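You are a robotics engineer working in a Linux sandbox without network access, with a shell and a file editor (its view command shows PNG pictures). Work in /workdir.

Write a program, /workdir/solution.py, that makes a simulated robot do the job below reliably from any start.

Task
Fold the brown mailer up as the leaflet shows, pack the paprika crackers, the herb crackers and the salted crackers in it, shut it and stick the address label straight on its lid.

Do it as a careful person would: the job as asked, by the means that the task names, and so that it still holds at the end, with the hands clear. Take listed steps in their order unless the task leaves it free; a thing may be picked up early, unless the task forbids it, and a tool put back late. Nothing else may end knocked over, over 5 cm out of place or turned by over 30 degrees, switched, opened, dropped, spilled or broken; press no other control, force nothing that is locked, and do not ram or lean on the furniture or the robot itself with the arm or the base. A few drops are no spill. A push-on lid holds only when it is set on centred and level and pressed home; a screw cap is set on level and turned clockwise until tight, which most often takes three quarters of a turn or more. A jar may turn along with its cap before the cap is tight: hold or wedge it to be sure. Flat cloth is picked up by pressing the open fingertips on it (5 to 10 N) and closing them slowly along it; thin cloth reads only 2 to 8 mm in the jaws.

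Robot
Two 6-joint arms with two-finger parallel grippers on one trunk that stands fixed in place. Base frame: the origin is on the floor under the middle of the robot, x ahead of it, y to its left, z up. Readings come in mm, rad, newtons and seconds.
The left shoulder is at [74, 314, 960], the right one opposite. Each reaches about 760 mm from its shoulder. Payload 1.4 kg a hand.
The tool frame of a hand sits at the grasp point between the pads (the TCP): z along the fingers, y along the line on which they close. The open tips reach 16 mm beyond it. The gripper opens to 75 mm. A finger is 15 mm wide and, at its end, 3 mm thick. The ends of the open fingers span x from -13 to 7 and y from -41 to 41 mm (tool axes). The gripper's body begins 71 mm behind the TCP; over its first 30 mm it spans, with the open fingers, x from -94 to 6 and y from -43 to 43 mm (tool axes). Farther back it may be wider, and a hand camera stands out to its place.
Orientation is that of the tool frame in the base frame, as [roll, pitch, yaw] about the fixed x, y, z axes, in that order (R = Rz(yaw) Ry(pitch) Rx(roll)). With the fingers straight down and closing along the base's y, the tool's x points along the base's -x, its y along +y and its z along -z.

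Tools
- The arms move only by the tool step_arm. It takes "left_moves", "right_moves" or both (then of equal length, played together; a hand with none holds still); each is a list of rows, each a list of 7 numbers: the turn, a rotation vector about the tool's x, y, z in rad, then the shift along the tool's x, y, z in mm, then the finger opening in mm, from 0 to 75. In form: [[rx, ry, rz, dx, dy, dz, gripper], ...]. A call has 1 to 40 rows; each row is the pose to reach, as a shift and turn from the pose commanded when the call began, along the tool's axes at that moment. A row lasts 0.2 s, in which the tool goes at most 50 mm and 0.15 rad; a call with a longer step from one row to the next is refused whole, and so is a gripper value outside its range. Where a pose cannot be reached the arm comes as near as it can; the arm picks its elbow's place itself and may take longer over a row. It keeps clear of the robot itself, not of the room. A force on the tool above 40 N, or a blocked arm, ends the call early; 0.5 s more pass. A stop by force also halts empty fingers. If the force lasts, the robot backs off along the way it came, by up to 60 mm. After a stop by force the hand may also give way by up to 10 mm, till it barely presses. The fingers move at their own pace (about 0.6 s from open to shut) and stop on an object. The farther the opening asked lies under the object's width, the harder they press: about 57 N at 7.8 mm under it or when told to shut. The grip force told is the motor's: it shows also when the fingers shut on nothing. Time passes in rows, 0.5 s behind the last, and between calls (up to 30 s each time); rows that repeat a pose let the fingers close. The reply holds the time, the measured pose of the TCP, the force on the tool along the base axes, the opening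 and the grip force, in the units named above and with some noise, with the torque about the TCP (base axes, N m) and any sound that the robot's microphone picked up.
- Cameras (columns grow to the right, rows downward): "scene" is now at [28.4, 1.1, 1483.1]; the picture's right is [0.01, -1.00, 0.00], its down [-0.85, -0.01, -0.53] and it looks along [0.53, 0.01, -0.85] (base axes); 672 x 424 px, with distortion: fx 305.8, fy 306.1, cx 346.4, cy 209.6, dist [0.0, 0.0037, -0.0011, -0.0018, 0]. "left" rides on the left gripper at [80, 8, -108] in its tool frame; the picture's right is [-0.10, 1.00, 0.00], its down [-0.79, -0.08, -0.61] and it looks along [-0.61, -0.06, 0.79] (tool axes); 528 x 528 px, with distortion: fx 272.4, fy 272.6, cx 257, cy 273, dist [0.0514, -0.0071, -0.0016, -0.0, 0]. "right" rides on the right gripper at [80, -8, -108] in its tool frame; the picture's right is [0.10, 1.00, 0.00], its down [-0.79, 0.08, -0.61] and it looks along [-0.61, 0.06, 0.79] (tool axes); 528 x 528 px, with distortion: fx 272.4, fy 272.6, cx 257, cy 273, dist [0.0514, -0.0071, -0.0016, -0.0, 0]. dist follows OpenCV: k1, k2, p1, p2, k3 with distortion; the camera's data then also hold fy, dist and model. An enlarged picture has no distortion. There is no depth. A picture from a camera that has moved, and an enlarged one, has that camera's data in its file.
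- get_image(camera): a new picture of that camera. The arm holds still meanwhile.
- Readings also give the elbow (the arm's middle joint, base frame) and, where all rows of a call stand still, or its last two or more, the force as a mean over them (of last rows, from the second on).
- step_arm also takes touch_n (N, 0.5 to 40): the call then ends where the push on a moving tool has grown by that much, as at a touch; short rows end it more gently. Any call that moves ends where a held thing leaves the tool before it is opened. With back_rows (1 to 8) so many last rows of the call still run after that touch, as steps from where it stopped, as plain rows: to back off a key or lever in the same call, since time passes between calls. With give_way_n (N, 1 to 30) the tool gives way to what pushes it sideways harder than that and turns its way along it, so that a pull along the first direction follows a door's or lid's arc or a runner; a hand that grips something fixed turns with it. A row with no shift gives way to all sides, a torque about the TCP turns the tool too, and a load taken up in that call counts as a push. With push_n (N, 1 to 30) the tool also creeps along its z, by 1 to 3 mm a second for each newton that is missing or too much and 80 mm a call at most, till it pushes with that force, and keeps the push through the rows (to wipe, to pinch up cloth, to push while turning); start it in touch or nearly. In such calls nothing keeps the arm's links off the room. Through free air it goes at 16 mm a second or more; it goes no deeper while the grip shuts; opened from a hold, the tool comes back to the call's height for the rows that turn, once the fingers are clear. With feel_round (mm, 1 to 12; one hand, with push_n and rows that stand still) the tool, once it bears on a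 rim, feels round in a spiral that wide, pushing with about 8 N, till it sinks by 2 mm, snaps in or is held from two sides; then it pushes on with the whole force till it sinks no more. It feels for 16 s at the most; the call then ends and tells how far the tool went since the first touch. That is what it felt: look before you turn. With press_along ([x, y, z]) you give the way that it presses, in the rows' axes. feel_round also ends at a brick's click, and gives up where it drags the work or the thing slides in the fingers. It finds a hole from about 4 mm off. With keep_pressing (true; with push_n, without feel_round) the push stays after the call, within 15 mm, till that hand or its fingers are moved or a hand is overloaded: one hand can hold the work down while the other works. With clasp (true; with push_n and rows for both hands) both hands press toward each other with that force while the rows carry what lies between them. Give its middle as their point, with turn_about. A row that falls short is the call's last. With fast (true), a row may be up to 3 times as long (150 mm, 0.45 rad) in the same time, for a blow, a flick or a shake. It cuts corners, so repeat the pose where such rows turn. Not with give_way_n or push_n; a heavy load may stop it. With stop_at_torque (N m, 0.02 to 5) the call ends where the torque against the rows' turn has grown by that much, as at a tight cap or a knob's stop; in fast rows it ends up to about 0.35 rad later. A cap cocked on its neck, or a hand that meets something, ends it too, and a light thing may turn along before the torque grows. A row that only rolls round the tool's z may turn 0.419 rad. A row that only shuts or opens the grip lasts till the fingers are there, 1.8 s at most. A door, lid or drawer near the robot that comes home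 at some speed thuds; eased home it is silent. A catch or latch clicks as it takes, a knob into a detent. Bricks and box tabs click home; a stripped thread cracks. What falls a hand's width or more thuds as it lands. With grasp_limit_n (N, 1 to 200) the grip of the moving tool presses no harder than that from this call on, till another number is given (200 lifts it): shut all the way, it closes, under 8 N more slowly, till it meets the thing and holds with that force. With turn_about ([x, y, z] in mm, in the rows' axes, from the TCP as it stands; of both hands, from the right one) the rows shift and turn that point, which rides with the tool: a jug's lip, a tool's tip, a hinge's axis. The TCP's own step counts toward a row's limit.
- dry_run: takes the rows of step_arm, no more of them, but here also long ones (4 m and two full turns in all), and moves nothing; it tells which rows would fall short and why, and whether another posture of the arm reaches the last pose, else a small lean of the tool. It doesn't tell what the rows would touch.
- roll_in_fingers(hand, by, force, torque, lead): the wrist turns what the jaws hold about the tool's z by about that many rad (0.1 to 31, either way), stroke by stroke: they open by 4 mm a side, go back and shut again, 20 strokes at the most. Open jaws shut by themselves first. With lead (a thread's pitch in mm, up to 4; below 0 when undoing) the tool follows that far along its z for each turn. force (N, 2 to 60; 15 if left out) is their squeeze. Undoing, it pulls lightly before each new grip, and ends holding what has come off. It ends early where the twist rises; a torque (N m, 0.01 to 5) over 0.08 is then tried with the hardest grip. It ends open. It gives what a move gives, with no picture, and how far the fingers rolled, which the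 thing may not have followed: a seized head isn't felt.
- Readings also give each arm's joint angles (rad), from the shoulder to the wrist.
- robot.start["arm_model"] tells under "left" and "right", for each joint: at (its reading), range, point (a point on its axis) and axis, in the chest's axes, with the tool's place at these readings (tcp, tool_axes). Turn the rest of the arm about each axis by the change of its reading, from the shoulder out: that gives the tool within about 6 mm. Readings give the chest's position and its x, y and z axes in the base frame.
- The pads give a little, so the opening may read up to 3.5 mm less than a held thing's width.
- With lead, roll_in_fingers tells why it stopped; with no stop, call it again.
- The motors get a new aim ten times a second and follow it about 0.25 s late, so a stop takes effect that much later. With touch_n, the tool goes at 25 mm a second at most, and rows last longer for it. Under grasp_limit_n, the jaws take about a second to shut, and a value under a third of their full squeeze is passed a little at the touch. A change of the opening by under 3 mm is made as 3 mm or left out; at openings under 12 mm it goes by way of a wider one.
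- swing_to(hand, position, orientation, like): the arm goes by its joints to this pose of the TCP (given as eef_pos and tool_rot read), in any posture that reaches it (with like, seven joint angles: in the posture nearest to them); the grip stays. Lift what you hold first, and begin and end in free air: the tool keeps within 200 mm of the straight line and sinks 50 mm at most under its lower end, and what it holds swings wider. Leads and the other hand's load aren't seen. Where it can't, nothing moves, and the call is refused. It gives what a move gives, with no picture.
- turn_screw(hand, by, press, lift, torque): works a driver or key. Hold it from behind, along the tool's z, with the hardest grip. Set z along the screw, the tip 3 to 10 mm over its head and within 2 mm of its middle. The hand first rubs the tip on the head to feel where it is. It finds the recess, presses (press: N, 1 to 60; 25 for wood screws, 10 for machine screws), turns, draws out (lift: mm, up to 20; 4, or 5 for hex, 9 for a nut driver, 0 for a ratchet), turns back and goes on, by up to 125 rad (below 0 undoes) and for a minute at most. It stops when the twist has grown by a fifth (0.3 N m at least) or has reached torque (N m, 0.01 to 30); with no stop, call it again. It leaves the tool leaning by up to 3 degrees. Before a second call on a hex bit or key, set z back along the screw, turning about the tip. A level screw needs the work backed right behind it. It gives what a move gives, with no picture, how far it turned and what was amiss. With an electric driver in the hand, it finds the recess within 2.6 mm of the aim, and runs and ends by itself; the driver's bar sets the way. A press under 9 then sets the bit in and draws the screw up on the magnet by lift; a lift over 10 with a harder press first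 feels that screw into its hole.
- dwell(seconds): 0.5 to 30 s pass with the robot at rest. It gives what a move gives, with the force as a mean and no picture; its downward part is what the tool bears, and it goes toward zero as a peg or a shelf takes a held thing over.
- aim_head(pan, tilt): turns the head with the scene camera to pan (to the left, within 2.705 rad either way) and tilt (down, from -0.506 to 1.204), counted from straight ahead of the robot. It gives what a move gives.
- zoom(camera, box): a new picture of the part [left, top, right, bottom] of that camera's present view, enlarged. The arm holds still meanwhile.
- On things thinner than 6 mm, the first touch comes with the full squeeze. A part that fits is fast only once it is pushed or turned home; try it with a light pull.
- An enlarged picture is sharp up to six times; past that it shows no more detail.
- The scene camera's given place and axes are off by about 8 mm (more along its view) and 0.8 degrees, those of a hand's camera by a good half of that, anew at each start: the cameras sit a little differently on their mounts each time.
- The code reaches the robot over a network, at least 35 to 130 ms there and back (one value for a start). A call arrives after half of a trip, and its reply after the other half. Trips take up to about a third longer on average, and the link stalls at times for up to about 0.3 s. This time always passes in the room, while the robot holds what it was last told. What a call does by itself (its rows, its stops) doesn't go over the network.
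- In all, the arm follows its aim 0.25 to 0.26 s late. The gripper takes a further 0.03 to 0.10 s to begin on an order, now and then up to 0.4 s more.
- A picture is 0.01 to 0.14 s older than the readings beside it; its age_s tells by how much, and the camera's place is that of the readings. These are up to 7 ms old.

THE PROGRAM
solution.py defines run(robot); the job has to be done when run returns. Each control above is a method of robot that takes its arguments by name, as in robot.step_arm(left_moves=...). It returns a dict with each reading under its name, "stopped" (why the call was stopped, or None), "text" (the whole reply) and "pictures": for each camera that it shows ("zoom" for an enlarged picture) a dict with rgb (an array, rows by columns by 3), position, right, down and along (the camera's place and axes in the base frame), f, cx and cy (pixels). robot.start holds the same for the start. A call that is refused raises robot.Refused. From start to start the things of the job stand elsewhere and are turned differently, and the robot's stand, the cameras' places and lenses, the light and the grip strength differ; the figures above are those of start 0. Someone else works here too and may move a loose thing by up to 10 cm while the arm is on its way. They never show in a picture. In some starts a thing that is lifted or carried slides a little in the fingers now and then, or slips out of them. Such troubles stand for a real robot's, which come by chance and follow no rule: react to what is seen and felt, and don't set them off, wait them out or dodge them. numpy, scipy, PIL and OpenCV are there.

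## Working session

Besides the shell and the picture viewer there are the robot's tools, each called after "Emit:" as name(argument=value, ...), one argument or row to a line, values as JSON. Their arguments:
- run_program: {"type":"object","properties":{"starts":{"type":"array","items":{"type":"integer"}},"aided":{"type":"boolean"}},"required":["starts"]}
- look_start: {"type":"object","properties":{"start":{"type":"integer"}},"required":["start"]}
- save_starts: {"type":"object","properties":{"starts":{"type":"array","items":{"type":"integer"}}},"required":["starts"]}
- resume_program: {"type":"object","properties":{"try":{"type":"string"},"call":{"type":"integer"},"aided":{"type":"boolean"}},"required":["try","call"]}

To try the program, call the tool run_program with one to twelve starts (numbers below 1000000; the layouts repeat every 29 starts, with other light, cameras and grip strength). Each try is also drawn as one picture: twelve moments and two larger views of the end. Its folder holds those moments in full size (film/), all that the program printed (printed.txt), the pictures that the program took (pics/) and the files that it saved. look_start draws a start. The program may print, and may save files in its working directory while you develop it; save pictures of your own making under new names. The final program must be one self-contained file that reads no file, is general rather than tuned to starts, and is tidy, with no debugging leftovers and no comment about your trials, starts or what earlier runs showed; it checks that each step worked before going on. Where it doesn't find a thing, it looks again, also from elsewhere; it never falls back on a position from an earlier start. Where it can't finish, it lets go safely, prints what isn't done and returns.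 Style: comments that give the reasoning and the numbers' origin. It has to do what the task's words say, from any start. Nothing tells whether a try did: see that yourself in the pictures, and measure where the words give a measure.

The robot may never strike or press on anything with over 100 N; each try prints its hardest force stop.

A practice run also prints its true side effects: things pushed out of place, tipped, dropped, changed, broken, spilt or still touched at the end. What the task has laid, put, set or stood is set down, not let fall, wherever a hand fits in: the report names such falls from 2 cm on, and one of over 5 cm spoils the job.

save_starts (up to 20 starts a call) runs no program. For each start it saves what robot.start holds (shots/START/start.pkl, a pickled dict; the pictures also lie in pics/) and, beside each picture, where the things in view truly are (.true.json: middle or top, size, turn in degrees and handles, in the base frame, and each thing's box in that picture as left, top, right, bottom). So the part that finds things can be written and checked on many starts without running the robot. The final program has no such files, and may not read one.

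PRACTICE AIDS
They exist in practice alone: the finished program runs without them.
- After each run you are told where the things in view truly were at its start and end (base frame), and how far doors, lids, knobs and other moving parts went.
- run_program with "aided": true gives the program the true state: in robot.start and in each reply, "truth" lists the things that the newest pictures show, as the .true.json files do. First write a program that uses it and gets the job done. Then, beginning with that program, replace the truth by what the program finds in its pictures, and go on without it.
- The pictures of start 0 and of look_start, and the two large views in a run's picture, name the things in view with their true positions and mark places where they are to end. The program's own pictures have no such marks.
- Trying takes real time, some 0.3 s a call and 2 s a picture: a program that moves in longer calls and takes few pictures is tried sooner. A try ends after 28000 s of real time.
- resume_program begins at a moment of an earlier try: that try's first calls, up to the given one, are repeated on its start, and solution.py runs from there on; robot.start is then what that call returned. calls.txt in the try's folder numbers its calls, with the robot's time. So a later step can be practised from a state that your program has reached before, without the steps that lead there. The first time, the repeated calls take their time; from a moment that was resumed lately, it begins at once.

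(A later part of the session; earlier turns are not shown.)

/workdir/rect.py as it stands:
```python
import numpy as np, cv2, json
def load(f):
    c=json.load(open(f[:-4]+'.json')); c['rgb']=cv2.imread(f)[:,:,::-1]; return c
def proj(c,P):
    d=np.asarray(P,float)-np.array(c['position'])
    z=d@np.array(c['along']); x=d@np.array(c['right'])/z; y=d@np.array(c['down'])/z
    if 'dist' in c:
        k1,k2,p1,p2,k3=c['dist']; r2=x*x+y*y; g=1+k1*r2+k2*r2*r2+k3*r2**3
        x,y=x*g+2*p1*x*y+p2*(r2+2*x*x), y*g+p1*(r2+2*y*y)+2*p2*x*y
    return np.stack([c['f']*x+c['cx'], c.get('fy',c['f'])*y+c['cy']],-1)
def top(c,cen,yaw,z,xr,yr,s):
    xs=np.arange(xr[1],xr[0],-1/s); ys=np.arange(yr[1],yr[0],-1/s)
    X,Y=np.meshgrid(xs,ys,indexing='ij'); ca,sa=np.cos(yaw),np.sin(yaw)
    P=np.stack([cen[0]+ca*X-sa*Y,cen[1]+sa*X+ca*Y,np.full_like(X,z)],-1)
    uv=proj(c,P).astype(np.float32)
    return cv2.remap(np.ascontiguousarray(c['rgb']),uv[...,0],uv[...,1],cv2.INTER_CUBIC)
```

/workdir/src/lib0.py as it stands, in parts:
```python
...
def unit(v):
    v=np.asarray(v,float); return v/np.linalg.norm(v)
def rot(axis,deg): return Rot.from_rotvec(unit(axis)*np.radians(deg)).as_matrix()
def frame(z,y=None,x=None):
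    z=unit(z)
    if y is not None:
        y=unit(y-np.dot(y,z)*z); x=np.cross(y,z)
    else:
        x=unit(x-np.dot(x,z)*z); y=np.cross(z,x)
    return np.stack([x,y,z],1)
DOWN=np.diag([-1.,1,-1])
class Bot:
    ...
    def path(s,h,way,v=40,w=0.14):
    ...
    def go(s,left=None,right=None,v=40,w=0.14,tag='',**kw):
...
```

```bash
cd /workdir; cat > mont.py <<'E'
import sys,glob
from PIL import Image, ImageDraw
out=sys.argv[1]; cols=int(sys.argv[2]); W=int(sys.argv[3]); fs=sys.argv[4:]
ims=[Image.open(f).convert('RGB') for f in fs]
H=max(int(im.height*W/im.width) for im in ims)
m=Image.new('RGB',(W*cols,H*((len(ims)+cols-1)//cols)))
for j,(f,im) in enumerate(zip(fs,ims)):
    im=im.resize((W,int(im.height*W/im.width)),Image.LANCZOS); ImageDraw.Draw(im).text((3,3),f.split('/')[-1][:-4],fill=(255,0,0))
    m.paste(im,((j%cols)*W,(j//cols)*H))
m.save(out)
E
d=runs/004_start0/pics; python3 mont.py pics/a.png 3 672 $d/*zoom.png $d/007_right.png $d/015_right.png; grep -n "short\|reach" runs/004_start0/calls.txt; cat runs/004_start0/calls.txt | head -20
```

```text
1 1.8 s step_arm
2 4.9 s step_arm
3 4.9 s zoom
4 7.9 s step_arm
5 8.0 s zoom
6 8.0 s get_image
7 10.3 s step_arm
8 10.4 s zoom
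9 10.4 s zoom
10 12.8 s step_arm
11 12.9 s zoom
12 13.0 s zoom
13 13.0 s get_image
14 16.2 s step_arm
15 17.6 s step_arm
16 20.5 s step_arm
17 21.3 s step_arm
18 22.1 s step_arm
19 22.9 s step_arm
20 23.6 s step_arm
```

View /workdir/pics/a.png

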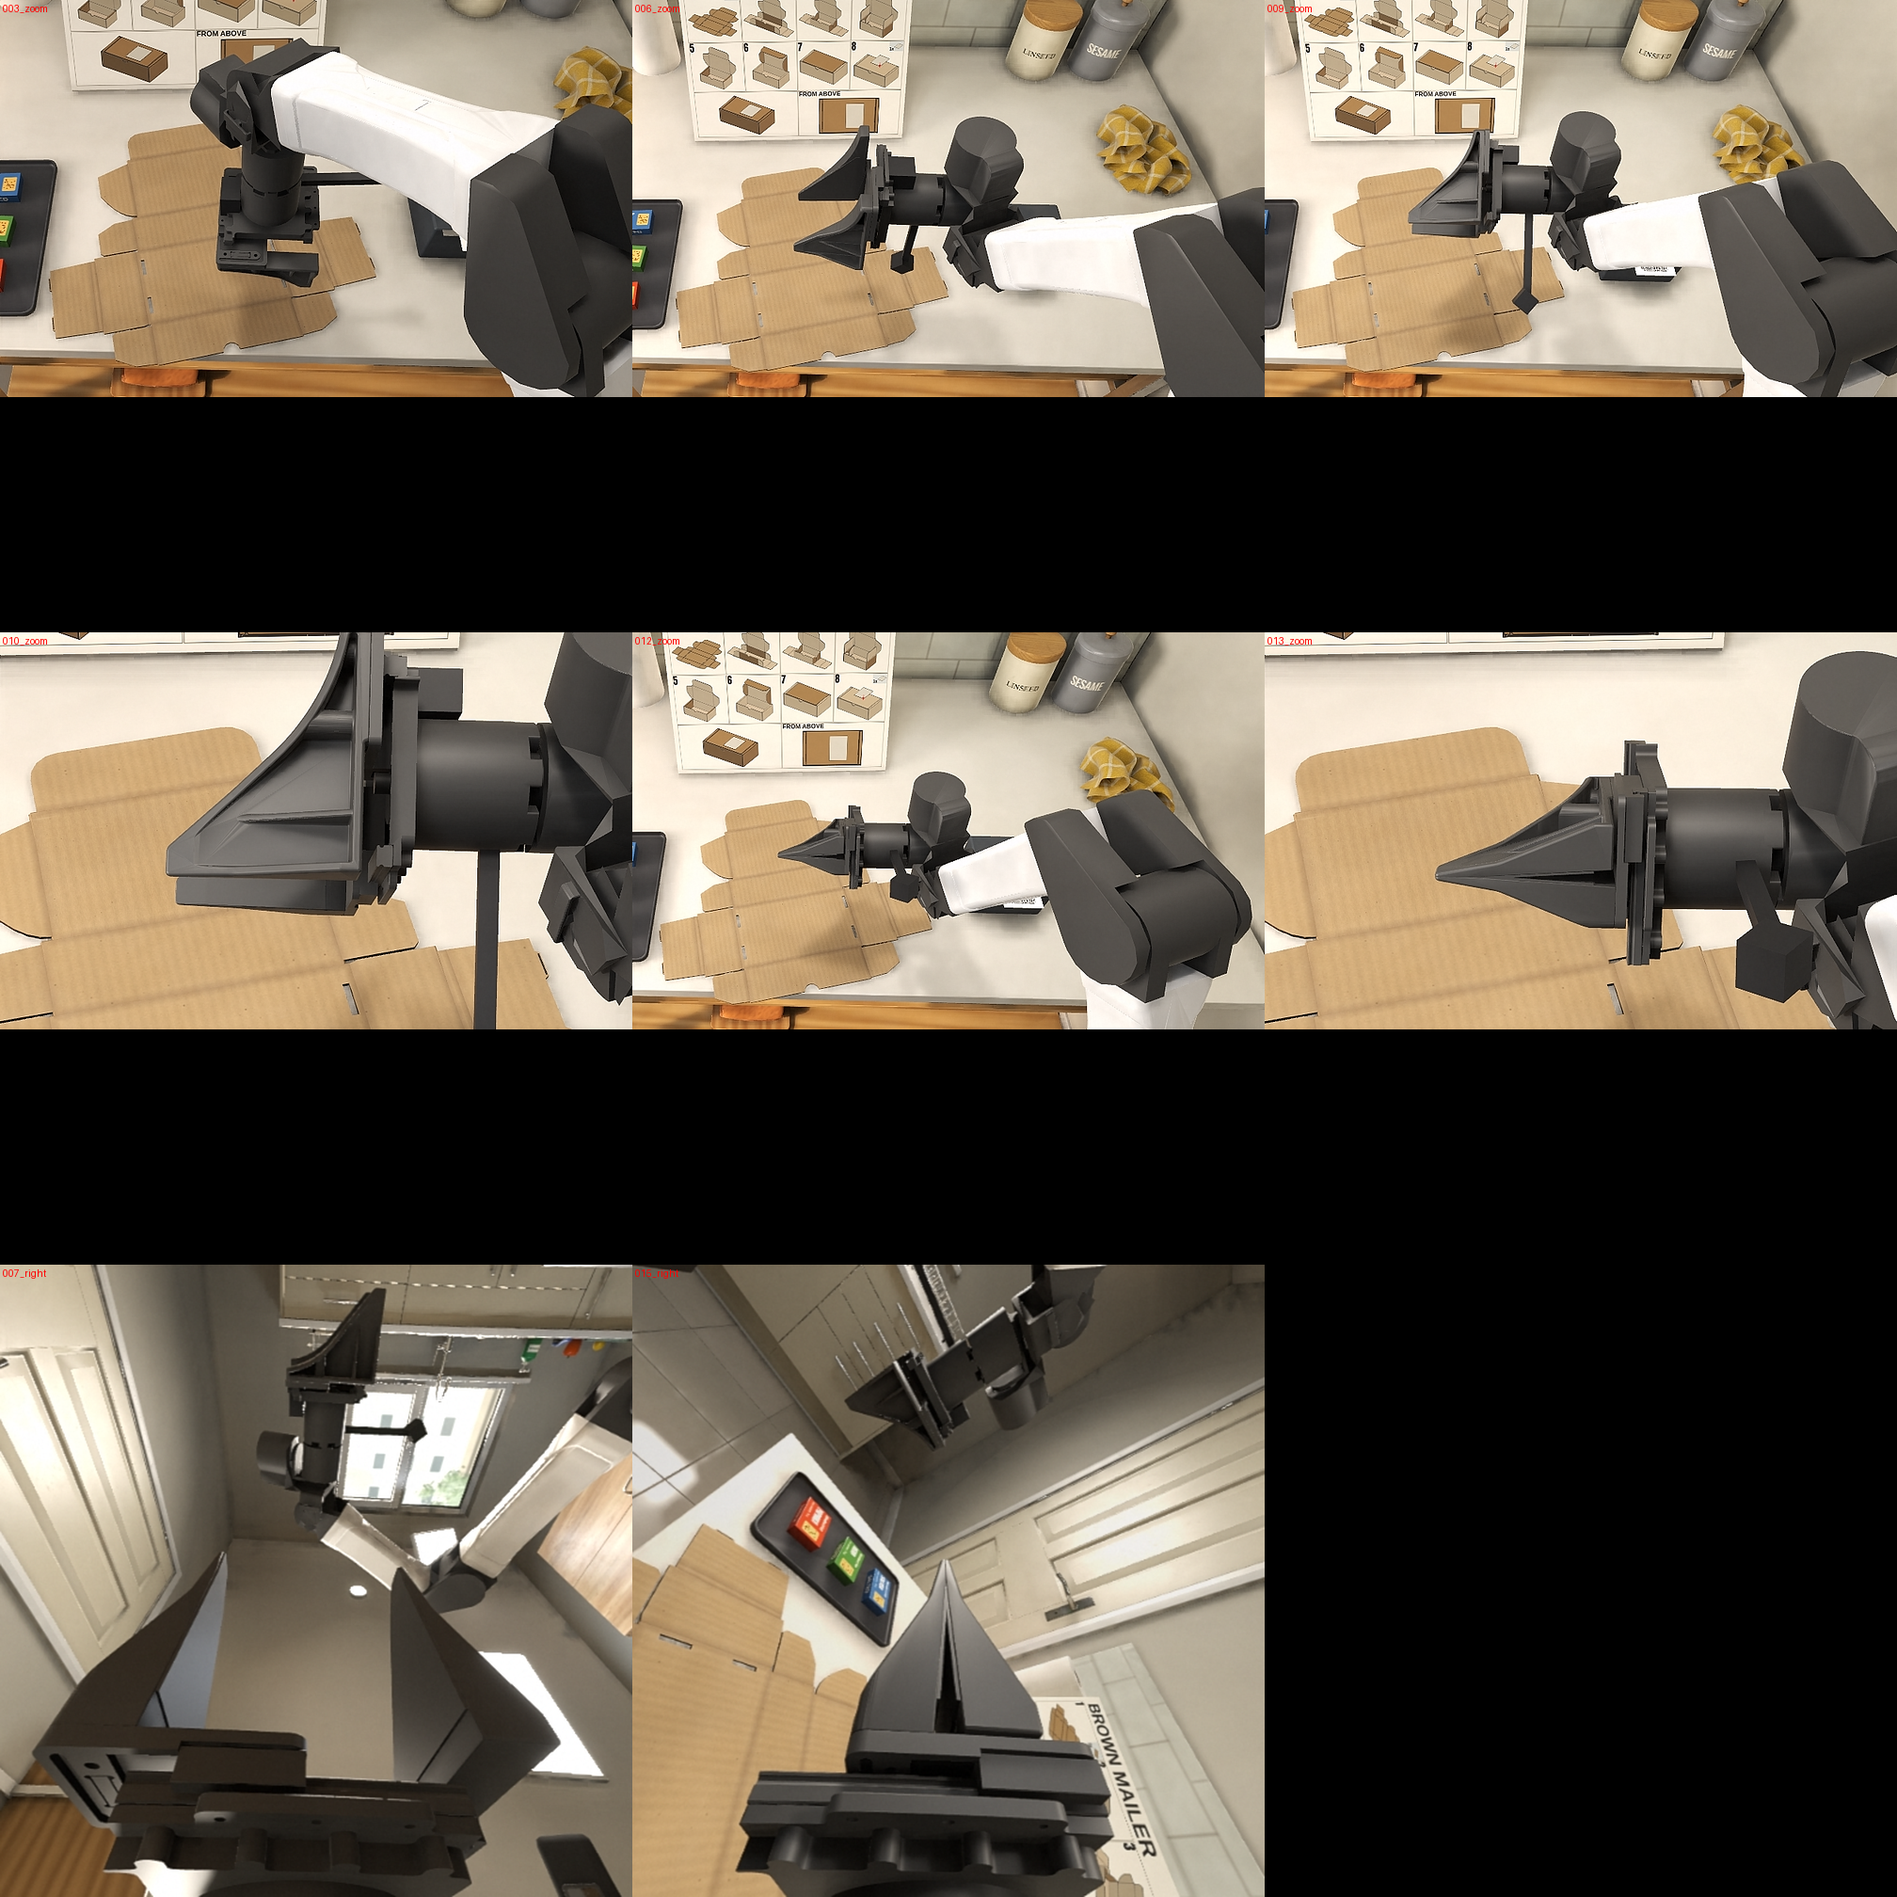

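```bash
cd /workdir; python3 - <<'E'
from rect import *
from scipy.spatial.transform import Rotation as Rot
import sys
sys.path.insert(0,'src')
from lib0 import frame
d='runs/004_start0/pics/'
def plane(c,O,U,V,ur,vr,s=4):
    us=np.arange(ur[0],ur[1],1/s); vs=np.arange(vr[0],vr[1],1/s)
    A,B=np.meshgrid(us,vs)
    P=O+A[...,None]*U+B[...,None]*V
    uv=proj(c,P).astype(np.float32)
    im=cv2.remap(np.ascontiguousarray(c['rgb'][:,:,::-1]),uv[...,0],uv[...,1],cv2.INTER_CUBIC)
    im=np.clip((im/255.)**0.6*255,0,255).astype(np.uint8)
    for u in range(ur[0]//20*20,ur[1],20):
        x=int((u-ur[0])*s); cv2.line(im,(x,0),(x,im.shape[0]),(255,0,0),1); cv2.putText(im,str(u),(x+2,12),0,0.4,(0,0,255))
    for v in range(vr[0]//20*20,vr[1],20):
        y=int((v-vr[0])*s); cv2.line(im,(0,y),(im.shape[1],y),(255,0,0),1); cv2.putText(im,str(v),(2,y-2),0,0.4,(0,0,255))
    return im
R=frame([0,1,0],y=np.array([-0.5,0,0.85])); P=np.array([398.4,0.7,1001.7])
a=plane(load(d+'010_zoom.png'),P+38*R[:,1],R[:,2],R[:,0],(-180,40),(-110,100))
R=Rot.from_rotvec(np.radians([-1.8,-26.7,0.7])).as_matrix()@frame([0,1,0],y=np.array([0.85,0,0.5])); P=np.array([401.7,1.5,996.2])
b=plane(load(d+'013_zoom.png'),P,R[:,2],R[:,1],(-180,40),(-110,100))
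cv2.imwrite('pics/a.png',np.hstack([a,b]))
E
```

```text
(no output)
```

View /workdir/pics/a.png

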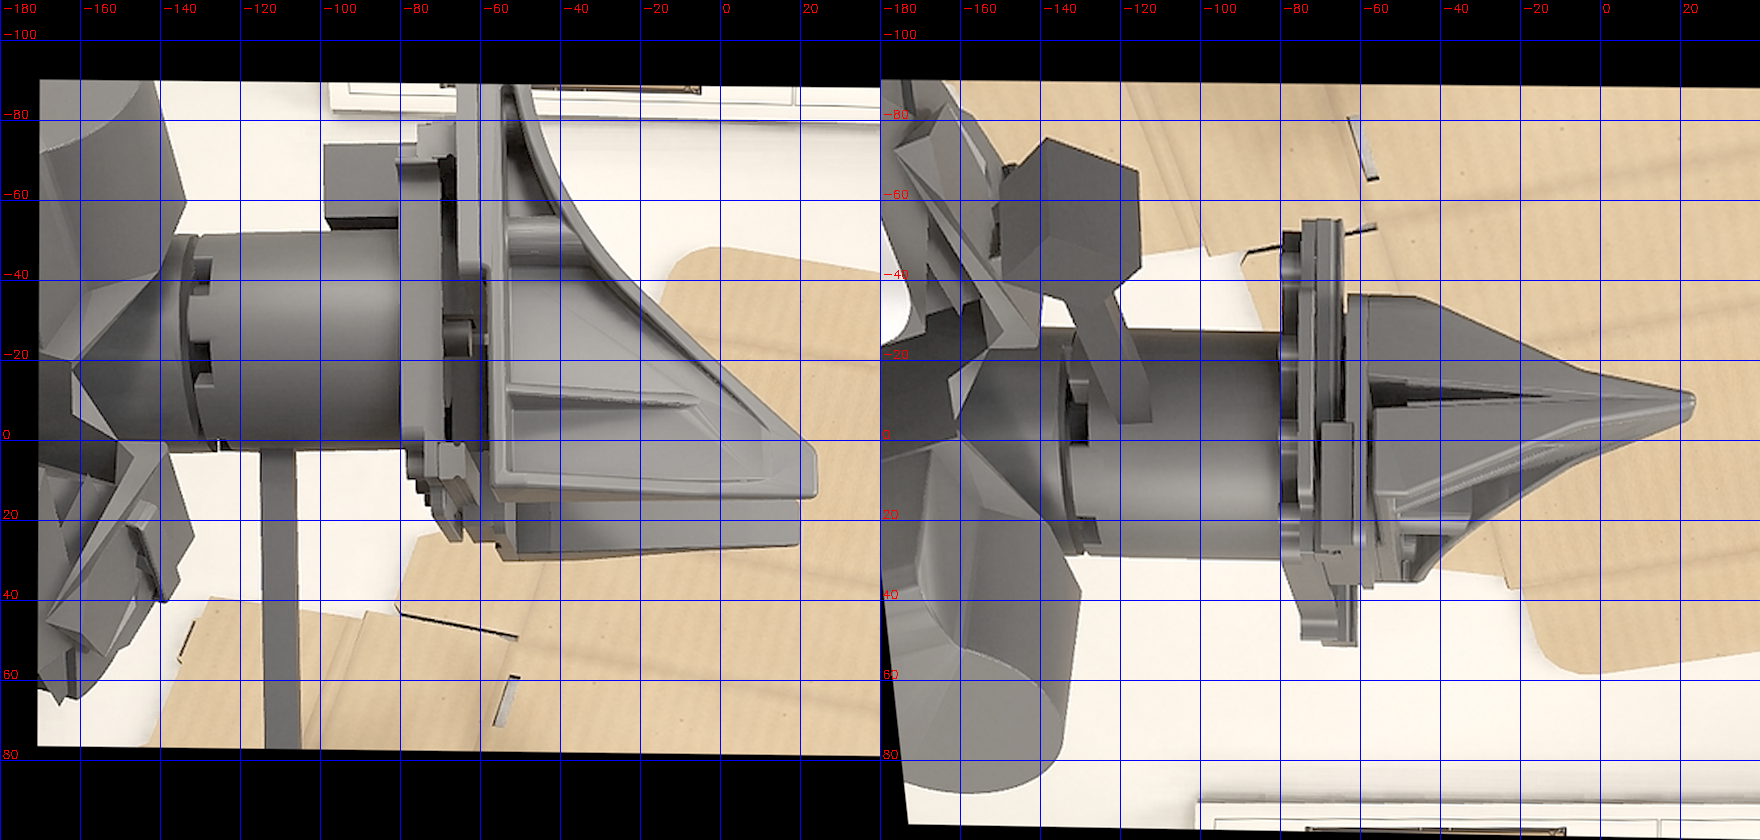

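```bash
cd /workdir; cat > src/lib1.py <<'E'
def rodr(v):
    return cv2.Rodrigues(np.asarray(v,float))[0]
def logr(R):
    return Rot.from_matrix(R).as_rotvec()
class Chain:
    def __init__(s, m, chest):
        s.idx=[0,1,3,4,5,6]
        s.at=np.array(m['at'])[s.idx]; s.rng=np.array(m['range'])[s.idx]
        s.pt=np.array(m['point'])[s.idx]+chest; s.ax=np.array(m['axis'])[s.idx]
        s.ax/=np.linalg.norm(s.ax,axis=1)[:,None]
        s.tcp=np.array(m['tcp'])+chest; s.R0=Rot.from_matrix(np.array(m['tool_axes']).T).as_matrix()
    def fk(s,q):
        R=np.eye(3); t=np.zeros(3); pts=np.empty((6,3)); axs=np.empty((6,3))
        for i in range(6):
            p=pts[i]=R@s.pt[i]+t; a=axs[i]=R@s.ax[i]
            Ri=rodr(a*(q[i]-s.at[i]))
            R=Ri@R; t=Ri@(t-p)+p
        return R@s.tcp+t,R@s.R0,pts,axs
    def ik(s,P,R,q0,it=60,margin=0.04):
        q=np.array(q0,float)
        for k in range(it):
            p,r,pts,axs=s.fk(q)
            e=np.r_[(P-p)/200,logr(R@r.T)]
            if np.linalg.norm(e)<2e-4: break
            J=np.vstack([np.cross(axs,p-pts).T/200,axs.T])
            dq=np.linalg.solve(J.T@J+1e-3*np.eye(6),J.T@e)
            dq*=min(1,0.4/np.abs(dq).max())
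            q=np.clip(q+dq,s.rng[:,0]+margin,s.rng[:,1]-margin)
        return q,np.linalg.norm(e)
E
cat > src/e2.py <<'E'
def run(robot):
    b=Bot(robot)
    m=[t for t in robot.start['truth'] if t['name']=='brown mailer'][0]
    C=np.array(m['centre'])
    rng=np.random.default_rng(int(abs(C[0]+C[1])))
    ch={h:Chain(robot.start['arm_model'][h],np.array(robot.start['chest position'])) for h in ('left','right')}
    park={'left':np.array([250,520,980.]),'right':np.array([250,-520,980.])}
    b.go(left=[(park['left'],DOWN,75)],right=[(park['right'],DOWN,75)])
    log=[]
    r=robot.zoom(camera='scene',box=[150,60,540,330]); log.append(('scene',r))
    for h,sg in (('left',1),('right',-1)):
        n=0
        while n<16:
            P=C+[rng.uniform(-110,80),sg*rng.uniform(-60,130),rng.uniform(60,200)]
            R=rot([0,0,1],-sg*rng.uniform(-30,90))@rot([0,1,0],rng.uniform(-45,25))@rot([1,0,0],rng.uniform(-25,25))@DOWN
            cam=P+R@[80,0,-108]; al=R@[-0.61,0,0.79]
            # the picture's upper half must show the blank
            d=R@unit([-0.25,0,0.97]); hit=cam+d*(743-cam[2])/d[2]
            if np.linalg.norm(hit-C-[30,0,0])>90: continue
            q=np.array(b.last[h+'_joint angles'])[ch[h].idx]; ok=True
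            for p,r,g in b.path(h,[(P,R)]):
                q,e=ch[h].ik(p,r,q,margin=0.08); ok&=e<1e-3
                if not ok: break
            if not ok: continue
            n+=1
            b.go(**{h:[(P,R,0 if n%4==0 else 75 if n<13 else 30)]},v=48,w=0.148)
            r=robot.get_image(camera=h); log.append((h,r))
        b.go(**{h:[(park[h],DOWN,75)]})
    pickle.dump((robot.start,log),open('cal.pkl','wb'))
E
cat src/lib0.py src/lib1.py src/e2.py > solution.py
```

```text
(no output)
```

Emit:
run_program(
  starts=[0,4,5],
  aided=true,
)

```text
start 0: the program ran to its end; ended at 78 s after 68 calls; force stops 0; side effects: none; picture: runs/005_start0/film.png
truly, at the start (base frame, mm): brown mailer middle [451.0, -2.0, 741.0], turned -77.0 degrees; paprika crackers middle [433.0, 319.0, 753.0], turned -85.0 degrees; brown mailer inside top [455.0, -1.0, 743.0], turned -77.0 degrees; herb crackers middle [508.0, 321.0, 753.0], turned -92.0 degrees; salted crackers middle [582.0, 324.0, 753.0], turned -86.0 degrees; address label middle [492.0, -350.0, 815.0], turned -90.0 degrees; brown mailer front wall middle [368.0, -22.0, 741.0], turned to 0.0 degrees (shut 90.0, open 0.0); brown mailer right front ear middle [397.0, -138.0, 741.0], turned to -0.0 degrees (shut 90.0, open 0.0); brown mailer left front ear middle [341.0, 95.0, 741.0], turned to -0.0 degrees (shut 90.0, open 0.0); brown mailer right outer wall middle [480.0, -126.0, 741.0], turned to -0.0 degrees (shut 90.0, open 0.0); brown mailer right wall top middle [488.0, -157.0, 741.0], turned to 0.0 degrees (shut 90.0, open 0.0); brown mailer right inner wall middle [495.0, -188.0, 741.0], turned to 0.0 degrees (shut 90.0, open 0.0); brown mailer left outer wall middle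 [421.0, 122.0, 741.0], turned to -0.0 degrees (shut 90.0, open 0.0); brown mailer left wall top middle [414.0, 154.0, 741.0], turned to 0.0 degrees (shut 90.0, open 0.0); order tray middle [508.0, 321.0, 746.0], turned -88.0 degrees; brown mailer back wall middle [534.0, 18.0, 741.0], turned to -0.0 degrees (shut 90.0, open 0.0)
truly, at the end (base frame, mm): brown mailer middle [451.0, -2.0, 741.0], turned -77.0 degrees; paprika crackers middle [433.0, 319.0, 753.0], turned -85.0 degrees; brown mailer inside top [455.0, -1.0, 743.0], turned -77.0 degrees; herb crackers middle [508.0, 321.0, 753.0], turned -92.0 degrees; salted crackers middle [582.0, 324.0, 753.0], turned -86.0 degrees; address label middle [492.0, -350.0, 815.0], turned -90.0 degrees; label feeder middle [535.0, -350.0, 777.0], turned -90.0 degrees; order tray middle [508.0, 321.0, 746.0], turned -88.0 degrees; brown mailer left inner wall middle [406.0, 185.0, 741.0], turned to 0.0 degrees (shut 90.0, open 0.0)
truly, parts that move: brown mailer front wall turns from 90 (shut) to 0 (open) degrees: 0 at the start, 0 to 0 on the way, 0 at the end; brown mailer right front ear turns from 90 (shut) to 0 (open) degrees: -0 at the start, -0 to -0 on the way, -0 at the end; brown mailer left front ear turns from 90 (shut) to 0 (open) degrees: -0 at the start, -0 to -0 on the way, -0 at the end; brown mailer right outer wall turns from 90 (shut) to 0 (open) degrees: -0 at the start, -0 to -0 on the way, -0 at the end; brown mailer right wall top turns from 90 (shut) to 0 (open) degrees: 0 at the start, 0 to 0 on the way, 0 at the end; brown mailer right inner wall turns from 90 (shut) to 0 (open) degrees: 0 at the start, 0 to 0 on the way, 0 at the end; brown mailer left outer wall turns from 90 (shut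) to 0 (open) degrees: -0 at the start, -0 to -0 on the way, -0 at the end; brown mailer left wall top turns from 90 (shut) to 0 (open) degrees: 0 at the start, 0 to 0 on the way, 0 at the end
.8   5.  859.7] err [-1.8  4.4  1.3] rot [0.3 0.1 0.8] F [-1.3  0.6  1. ] g 75.0 
 t=25.4 l at [447.9  64.2 887.3] err [-3.2 -1.4 -5.8] rot [ 0.3  0.9 -0.6] F [-0.6 -0.4 -1. ] g 75.0 
 t=27.1 l at [514.   30.6 879.9] err [-0.8  1.2  1. ] rot [-0.3  0.1  0.3] F [-3.   1.8 -1.7] g 0.0 
 t=28.8 l at [491.5  87.  883.8] err [-1.2  0.1 -9.2] rot [0.7 1.1 0.4] F [ 0.8 -0.8  0.4] g 29.9 
 t=30.3 l at [353.5  83.9 908.9] err [ 1.6 -0.8 -0.3] rot [ 0.2  0.4 -0.5] F [ 0.6 -1.4 -0.4] g 29.9 
 t=32.5 l at [450.1  10.5 824.3] err [1.2 1.4 4.2] rot [-0.2 -0.6  0.6] F [-3.2  2.7 -0.3] g 29.9 
 t=34.9 l at [449.  -21.3 846.2] err [-1.4  1.5 -6.1] rot [ 0.3  0.7 -0.2] F [ 2.5 -1.9  0. ] g 0.0 
 t=38.6 l at [249.9 516.7 980.8] err [-0.1 -3.3  0.8] rot [-0.2 -0.4  0.3] F [0.7 0.3 0.1] g 75.0 
 t=41.4 r at [459.5 -85.3 848. ] err [ 0.7 -0.7  2. ] rot [-0.1 -0.6  0.1] F [-2.6 -0.9  1. ] g 75.0 
 t=42.9 r at [380.7  -8.4 878.7] err [-0.3 -1.3 -4.6] rot [-0.2  0.5  0.1] F [ 1.7  2.  -0.8] g 75.0 
 t=45.1 r at [385.6 -21.5 831.9] err [-0.6  0.1 -2.5] rot [-0.6  0.3  0.5] F [1.6 0.  0. ] g 75.0 
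 t=47.8 r at [388.4 -67.7 876.2] err [-0.1 -2.6 -3. ] rot [ 0.1  0.5 -0.5] F [ 0.3  0.6 -0.7] g 0.0 
 t=51.1 r at [ 422.7 -112.7  877.6] err [ 0.5  0.3 -2.6] rot [-0.6  0.3  0.5] F [ 1.6 -0.2  0.6] g 75.0 
 t=53.7 r at [475.5 -76.2 838.1] err [1.  0.2 5.7] rot [ 0.7 -0.4 -0.2] F [-1.7 -1.3 -0.9] g 75.0 
 t=56.2 r at [430.4   6.3 900.8] err [ 1.5 -1.4 -1.8] rot [-0.3 -0.2  0.2] F [-0.7 -0.4 -0.1] g 75.0 
 t=58.1 r at [429.8 -58.5 866.9] err [ 1.2 -0.6 -5. ] rot [ 0.1  0.5 -0.4] F [ 1.1  1.5 -0.8] g 0.0 
 t=59.8 r at [406.2 -18.9 915.4] err [ 0.1  1.6 -3.3] rot [-0.3  0.3 -0.1] F [0.2 0.5 0.1] g 75.0 
 t=61.8 r at [439.5 -34.3 844.1] err [-1.8 -0.5  1.6] rot [-0.1 -0.3 -0.3] F [-2.  -1.5 -0.2] g 75.0 
 t=63.9 r at [432.8 -14.5 902.1] err [-0.9 -2.3  1.2] rot [0.3 0.1 0. ] F [-0.1 -2.1 -0.6] g 75.0 
 t=66.2 r at [512.7 -31.4 811.8] err [-0.4  0.1  3.6] rot [ 0.1 -0.4 -0.1] F [-1.2  0.   0.5] g 0.0 
 t=67.5 r at [445.1 -89.3 909.4] err [ 2.4 -0.3 -5.3] rot [-0.4 -0.2  0.1] F [2.2 0.1 0.8] g 29.9 
 t=69.8 r at [403.2  13.5 850.3] err [ 1.2 -1.1  3.5] rot [0.6 0.1 0.3] F [0.2 0.6 0.9] g 29.9 
 t=71.8 r at [418.2  -9.1 882.4] err [-1.6  0.7  3.7] rot [ 0.3 -0.4 -0.2] F [-3.  -3.5 -1. ] g 29.9 
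 t=74.5 r at [406.9 -12.4 887.5] err [-0.   0.5 -3.1] rot [-0.9  0.3  0.2] F [ 0.9  1.7 -0.1] g 0.0 
 t=77.9 r at [ 249.7 -517.5  980.8] err [-0.3  2.5  0.8] rot [ 0.3 -0.4 -0.3] F [-0.7  0.9 -0.5] g 74.8

start 4: the program ran to its end; ended at 71 s after 68 calls; force stops 0; side effects: none; picture: runs/005_start4/film.png
truly, at the start (base frame, mm): brown mailer middle [426.0, 41.0, 741.0], turned -101.0 degrees; paprika crackers middle [432.0, 415.0, 753.0], turned -94.0 degrees; brown mailer inside top [430.0, 40.0, 743.0], turned -101.0 degrees; herb crackers middle [506.0, 406.0, 753.0], turned -101.0 degrees; salted crackers middle [581.0, 396.0, 753.0], turned -95.0 degrees; address label middle [426.0, -313.0, 815.0], turned -87.0 degrees; label feeder middle [469.0, -310.0, 777.0], turned -87.0 degrees; order tray middle [506.0, 406.0, 746.0], turned -97.0 degrees; brown mailer left inner wall middle [463.0, 229.0, 741.0], turned to 0.0 degrees (shut 90.0, open 0.0); brown mailer left front ear middle [367.0, 175.0, 741.0], turned to -0.0 degrees (shut 90.0, open 0.0); brown mailer left wall top middle [457.0, 198.0, 741.0], turned to 0.0 degrees (shut 90.0, open 0.0); brown mailer left outer wall middle [451.0, 166.0, 741.0], turned to -0.0 degrees (shut 90.0, open 0.0); brown mailer right inner wall middle [390.0, -147.0, 741.0], turned to 0.0 degrees (shut 90.0, open 0.0); brown mailer left back ear middle [532.0, 142.0, 741.0], turned to 0.0 degrees (shut 90.0, open 0.0); brown mailer front wall middle [343.0, 57.0, 741.0], turned to 0.0 degrees (shut 90.0, open 0.0); brown mailer right wall top middle [396.0, -116.0, 741.0], turned to 0.0 degrees (shut 90.0, open 0.0)
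truly, at the end (base frame, mm): brown mailer middle [426.0, 41.0, 741.0], turned -101.0 degrees; paprika crackers middle [432.0, 415.0, 753.0], turned -94.0 degrees; brown mailer inside top [430.0, 40.0, 743.0], turned -101.0 degrees; herb crackers middle [506.0, 406.0, 753.0], turned -101.0 degrees; salted crackers middle [581.0, 396.0, 753.0], turned -95.0 degrees; address label middle [426.0, -313.0, 815.0], turned -87.0 degrees; label feeder middle [469.0, -310.0, 777.0], turned -87.0 degrees; order tray middle [506.0, 406.0, 746.0], turned -97.0 degrees; brown mailer left inner wall middle [463.0, 229.0, 741.0], turned to 0.0 degrees (shut 90.0, open 0.0); brown mailer left front ear middle [367.0, 175.0, 741.0], turned to -0.0 degrees (shut 90.0, open 0.0); brown mailer right inner wall middle [390.0, -147.0, 741.0], turned to 0.0 degrees (shut 90.0, open 0.0); brown mailer left wall top middle [457.0, 198.0, 741.0], turned to 0.0 degrees (shut 90.0, open 0.0)
truly, parts that move: brown mailer left inner wall turns from 90 (shut) to 0 (open) degrees: 0 at the start, 0 to 0 on the way, 0 at the end; brown mailer left front ear turns from 90 (shut) to 0 (open) degrees: -0 at the start, -0 to -0 on the way, -0 at the end; brown mailer left wall top turns from 90 (shut) to 0 (open) degrees: 0 at the start, 0 to 0 on the way, 0 at the end; brown mailer left outer wall turns from 90 (shut) to 0 (open) degrees: -0 at the start, -0 to -0 on the way, -0 at the end; brown mailer right inner wall turns from 90 (shut) to 0 (open) degrees: 0 at the start, 0 to 0 on the way, 0 at the end; brown mailer left back ear turns from 90 (shut) to 0 (open) degrees: 0 at the start, 0 to 0 on the way, 0 at the end; brown mailer front wall turns from 90 (shut) to 0 (open) degrees: 0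 at the start, 0 to 0 on the way, 0 at the end; brown mailer right wall top turns from 90 (shut) to 0 (open) degrees: 0 at the start, 0 to 0 on the way, 0 at the end
-0.1 -0.5  0.2] F [-2.2  1.4  0.7] g 75.0 
 t=23.6 l at [459.8 105.9 930.7] err [ 1.8 -0.2 -2.5] rot [ 0.2 -0.1 -0.4] F [-1.9  1.  -0.7] g 0.0 
 t=25.4 l at [380.3  46.  854.9] err [ 1.6 -1.   2. ] rot [-0.1  0.2 -0.4] F [ 2.  -0.1 -0.5] g 30.0 
 t=26.6 l at [419.8  53.9 887.8] err [-3.7 -2.8  3.9] rot [-0.5 -0.4 -0.9] F [-1.8  0.9 -0.2] g 30.0 
 t=28.1 l at [456.6  89.6 923.1] err [ 0.8 -2.   5.5] rot [-0.1 -0.8 -0.4] F [-3.4  0.8 -1.2] g 30.0 
 t=31.0 l at [469.3  97.9 826.2] err [ 2.2 -1.   6.9] rot [-0.9 -0.4  0.5] F [ 0.2 -0.4  0.5] g 0.0 
 t=34.2 l at [250.1 517.7 979.2] err [ 0.1 -2.3 -0.8] rot [-0.  -0.1 -0.1] F [-1.  -0.9 -1.2] g 74.5 
 t=37.3 r at [440.3  -4.2 859.2] err [ 1.8 -6.9 -0.8] rot [-0.3  0.6 -0.7] F [-0.4 -1.   0.2] g 75.0 
 t=38.6 r at [486.5  71.1 814.1] err [ 5.9 -3.1  2.7] rot [ 0.5 -0.6 -0.8] F [-1.5 -1.   0.3] g 75.0 
 t=39.8 r at [453.7  77.5 808.8] err [ 3.8 -4.8 -8.7] rot [-0.6  1.  -0.7] F [2.2 1.5 0.4] g 75.0 
 t=41.7 r at [412.4 -13.3 801.2] err [ 5.2 -0.5 -7.9] rot [-0.1  0.2 -0. ] F [ 2.1  1.3 -0.5] g 0.0 
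 t=43.6 r at [458.9 -46.4 809.3] err [ 4.4 -4.2  1.6] rot [-0.1 -0.8 -1. ] F [-3.  -0.8  0.4] g 75.0 
 t=45.4 r at [400.6 -54.3 921.3] err [ 5.  -4.8 -9.8] rot [-0.7  1.  -0.5] F [ 0.1 -1.5 -1.2] g 75.0 
 t=46.7 r at [409.   51.5 837.9] err [ 3.1 -7.4 -1.6] rot [-0.8  0.1 -0.7] F [-1.2 -0.5  0.1] g 75.0 
 t=48.9 r at [430.7  34.6 834.4] err [ 4.8 -2.1  1.9] rot [-0.2 -0.5 -0.8] F [ 0.4  0.3 -0.5] g 0.0 
 t=51.5 r at [439.4  11.5 825. ] err [ 1.8 -2.5 -7.8] rot [-0.4  0.6 -0.1] F [-1.  -0.5 -0.4] g 74.5 
 t=54.0 r at [450.9  -5.7 886.2] err [ 4.9 -3.8 -1.6] rot [-0.  0. -1.] F [-0.7 -0.1 -0.3] g 74.5 
 t=56.6 r at [358.7  43.  856.8] err [ 5.  -5.1 -7.4] rot [-0.7  1.  -0.6] F [0.6 1.  0.1] g 74.5 
 t=57.9 r at [362.4  35.1 928.6] err [ 7.  -5.  -8.9] rot [-0.5  0.8 -1. ] F [-0.9 -0.2 -0.6] g 0.0 
 t=59.3 r at [336.7  31.8 889.3] err [ 5.9 -2.  -4.7] rot [-1.1  0.3 -0.5] F [ 1.7  1.7 -0.2] g 30.0 
 t=62.1 r at [428.2  34.5 887. ] err [ 4.2 -3.4 -1.9] rot [-0.1  0.3 -0.8] F [ 0.1  0.5 -0.2] g 30.0 
 t=64.3 r at [337.5   5.6 906.8] err [ 5.5 -2.6 -4.7] rot [-0.6  0.7 -0.7] F [-0.1 -0.3 -0.8] g 30.0 
 t=67.2 r at [464.9  64.4 837.8] err [ 6.8 -2.9  2.7] rot [ 0.3 -0.7 -0.8] F [2.3 2.3 1.3] g 0.0 
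 t=71.2 r at [ 258.  -491.6  971.6] err [ 8.  28.4 -8.4] rot [-0.9 -0.7  4.2] F [ 0.   0.2 -0.8] g 75.0 stopped in row 16 (right hand): the arm was blocked (forearm on something outside); the commanded pose is now the measured one

start 5: the program ran to its end; ended at 71 s after 68 calls; force stops 0; side effects: none; picture: runs/005_start5/film.png
truly, at the start (base frame, mm): brown mailer middle [450.0, -120.0, 741.0], turned -90.0 degrees; paprika crackers middle [415.0, 313.0, 753.0], turned -174.0 degrees; brown mailer inside top [454.0, -120.0, 743.0], turned -90.0 degrees; herb crackers middle [419.0, 238.0, 753.0], turned 179.0 degrees; salted crackers middle [422.0, 163.0, 753.0], turned -175.0 degrees; address label middle [442.0, -450.0, 815.0], turned -90.0 degrees; brown mailer right front ear middle [366.0, -240.0, 741.0], turned to -0.0 degrees (shut 90.0, open 0.0); brown mailer front wall middle [365.0, -120.0, 741.0], turned to 0.0 degrees (shut 90.0, open 0.0); brown mailer right outer wall middle [450.0, -248.0, 741.0], turned to -0.0 degrees (shut 90.0, open 0.0); brown mailer right wall top middle [450.0, -280.0, 741.0], turned to 0.0 degrees (shut 90.0, open 0.0); brown mailer right inner wall middle [450.0, -312.0, 741.0], turned to 0.0 degrees (shut 90.0, open 0.0); brown mailer left front ear middle [366.0, 0.0, 741.0], turned to -0.0 degrees (shut 90.0, open 0.0); brown mailer right back ear middle [534.0, -240.0, 741.0], turned to 0.0 degrees (shut 90.0, open 0.0); brown mailer back wall middle [536.0, -120.0, 741.0], turned to -0.0 degrees (shut 90.0, open 0.0); brown mailer left outer wall middle [450.0, 8.0, 741.0], turned to -0.0 degrees (shut 90.0, open 0.0); brown mailer left wall top middle [450.0, 40.0, 741.0],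 turned to 0.0 degrees (shut 90.0, open 0.0)
truly, at the end (base frame, mm): brown mailer middle [450.0, -120.0, 741.0], turned -90.0 degrees; paprika crackers middle [415.0, 313.0, 753.0], turned -174.0 degrees; brown mailer inside top [454.0, -120.0, 743.0], turned -90.0 degrees; herb crackers middle [419.0, 238.0, 753.0], turned 179.0 degrees; salted crackers middle [422.0, 163.0, 753.0], turned -175.0 degrees; address label middle [442.0, -450.0, 815.0], turned -90.0 degrees; label feeder middle [485.0, -450.0, 777.0], turned -90.0 degrees; brown mailer right inner wall middle [450.0, -312.0, 741.0], turned to 0.0 degrees (shut 90.0, open 0.0); brown mailer right front ear middle [366.0, -240.0, 741.0], turned to -0.0 degrees (shut 90.0, open 0.0); brown mailer right wall top middle [450.0, -280.0, 741.0], turned to 0.0 degrees (shut 90.0, open 0.0); order tray middle [419.0, 238.0, 746.0], turned -177.0 degrees; brown mailer right outer wall middle [450.0, -248.0, 741.0], turned to -0.0 degrees (shut 90.0, open 0.0)
truly, parts that move: brown mailer right front ear turns from 90 (shut) to 0 (open) degrees: -0 at the start, -0 to -0 on the way, -0 at the end; brown mailer front wall turns from 90 (shut) to 0 (open) degrees: 0 at the start, 0 to 0 on the way, 0 at the end; brown mailer right outer wall turns from 90 (shut) to 0 (open) degrees: -0 at the start, -0 to -0 on the way, -0 at the end; brown mailer right wall top turns from 90 (shut) to 0 (open) degrees: 0 at the start, 0 to 0 on the way, 0 at the end; brown mailer right inner wall turns from 90 (shut) to 0 (open) degrees: 0 at the start, 0 to 0 on the way, 0 at the end; brown mailer left front ear turns from 90 (shut) to 0 (open) degrees: -0 at the start, -0 to -0 on the way, -0 at the end; brown mailer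 right back ear turns from 90 (shut) to 0 (open) degrees: 0 at the start, 0 to 0 on the way, 0 at the end; brown mailer back wall turns from 90 (shut) to 0 (open) degrees: -0 at the start, -0 to -0 on the way, -0 at the end
[-3.   1.  -0.5] g 74.6 
 t=23.9 l at [ 381.1 -102.5  933.9] err [-0.3  1.2 -6.5] rot [0.4 0.9 0.2] F [-0.1 -2.   0.9] g 74.6 
 t=25.1 l at [365.7 -37.6 841.9] err [-3.4 -0.8 -3.3] rot [0.3 0.7 0.1] F [ 1.2 -1.2  0.4] g 0.0 
 t=27.0 l at [ 402.9 -132.5  845.7] err [0.7 0.7 5.2] rot [-0.8 -0.2 -0.3] F [-1.   2.4  0.2] g 30.0 
 t=28.4 l at [ 422.5 -121.3  898.9] err [-0.  -0.5 -5.9] rot [ 0.9  0.2 -0.1] F [ 3.5 -1.7 -0.6] g 30.0 
 t=30.8 l at [ 402.1 -132.9  826.2] err [3.2 1.4 5.9] rot [-0.5 -0.5  0.7] F [ 1.3  0.2 -0.4] g 30.0 
 t=31.9 l at [475.  -94.6 836.9] err [ -5.    3.6 -11.5] rot [ 1.1  1.5 -0. ] F [ 1.8 -2.3  0.2] g 0.0 
 t=35.9 l at [251.3 517.7 978.3] err [ 1.3 -2.3 -1.7] rot [-0.2 -0.6  0. ] F [-0.5 -1.4 -1. ] g 75.0 
 t=38.5 r at [ 458.8 -130.7  876. ] err [-5.7  0.4  1.6] rot [-0.1  0.8  0.2] F [-1.9  0.2  0. ] g 75.0 
 t=40.6 r at [ 434.5 -220.8  879.4] err [-1.3  2.5  3.6] rot [ 0.1  0.  -0.1] F [-2.2  0.5 -0.5] g 75.0 
 t=41.9 r at [ 444.7 -202.4  879.2] err [ 0.8 -0.4 -1.6] rot [ 0.   0.3 -0. ] F [-1.6  0.3 -0.5] g 75.0 
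 t=44.9 r at [ 446.  -160.   878.8] err [-0.5 -0.2  3.4] rot [ 0.3 -0.4  0.2] F [-2.  -0.3  0.7] g 0.0 
 t=46.4 r at [463.9 -99.8 816.8] err [ 0.5 -0.6  2.5] rot [0.5 0.1 0.1] F [-3.1 -2.5  0.3] g 74.9 
 t=48.3 r at [ 426.6 -167.   840. ] err [ 0.4  1.  -2.3] rot [-0.4  0.3  0.1] F [ 2.1  0.1 -0.2] g 74.9 
 t=49.7 r at [ 426.1 -138.5  816. ] err [ 3.3 -1.6  5.7] rot [ 0.3 -0.5 -0.4] F [ 0.3 -0.1  1.1] g 74.9 
 t=51.8 r at [ 503.1 -193.2  897.7] err [-0.3 -1.4  3.7] rot [-0.3 -0.3 -0.1] F [-1.8 -0.5  0.3] g 0.0 
 t=53.8 r at [ 417.1 -195.9  872. ] err [ 2.  -0.4  0.2] rot [ 0.1  0.5 -0. ] F [ 1.4 -0.3 -0.1] g 75.0 
 t=55.5 r at [ 438.1 -135.3  836.3] err [-0.4  0.4  3.6] rot [ 0.5 -0.3  0.2] F [-1.4 -0.5 -0.4] g 75.0 
 t=58.2 r at [ 434.7 -174.   836.9] err [-1.5 -0.   1.3] rot [-0.6 -0.4 -0. ] F [-1.6 -0.5 -0.1] g 75.0 
 t=61.0 r at [ 501.4 -206.8  842.5] err [-0.8  2.2  3.7] rot [ 0.5 -0.5  0.7] F [-1.5  0.2  0.1] g 0.0 
 t=62.9 r at [ 478.  -169.9  817.3] err [-0.2 -0.5 -0.2] rot [ 0.5  0.6 -0.3] F [ 1.9 -0.2 -0.3] g 30.0 
 t=65.2 r at [ 400.4 -218.2  919.6] err [ 3.1  1.4 -0.5] rot [-0.2 -0.6 -0.3] F [1.1 0.3 0.3] g 30.0 
 t=66.7 r at [ 477.1 -104.2  895.9] err [-1.2 -1.4  3.5] rot [0.3 0.1 0.3] F [-1.6 -1.8 -1.2] g 30.0 
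 t=68.2 r at [490.8 -92.3 864.8] err [2.7 0.2 8. ] rot [-0.1 -1.   0. ] F [1.  1.6 0.7] g 0.0 
 t=71.4 r at [ 249.3 -518.   979.4] err [-0.7  2.  -0.6] rot [-0.  -0.2 -0.1] F [-1.4  1.6 -2. ] g 75.0
```

```bash
cd /workdir; ls runs; d=$(ls -d runs/* | tail -1); python3 mont.py pics/a.png 6 300 $(ls $d/pics/*left.png $d/pics/*right.png | sed -n '2,13p;19,30p')
```

```text
002_start0
003_start0
004_start0
005_start0
005_start4
005_start5
```

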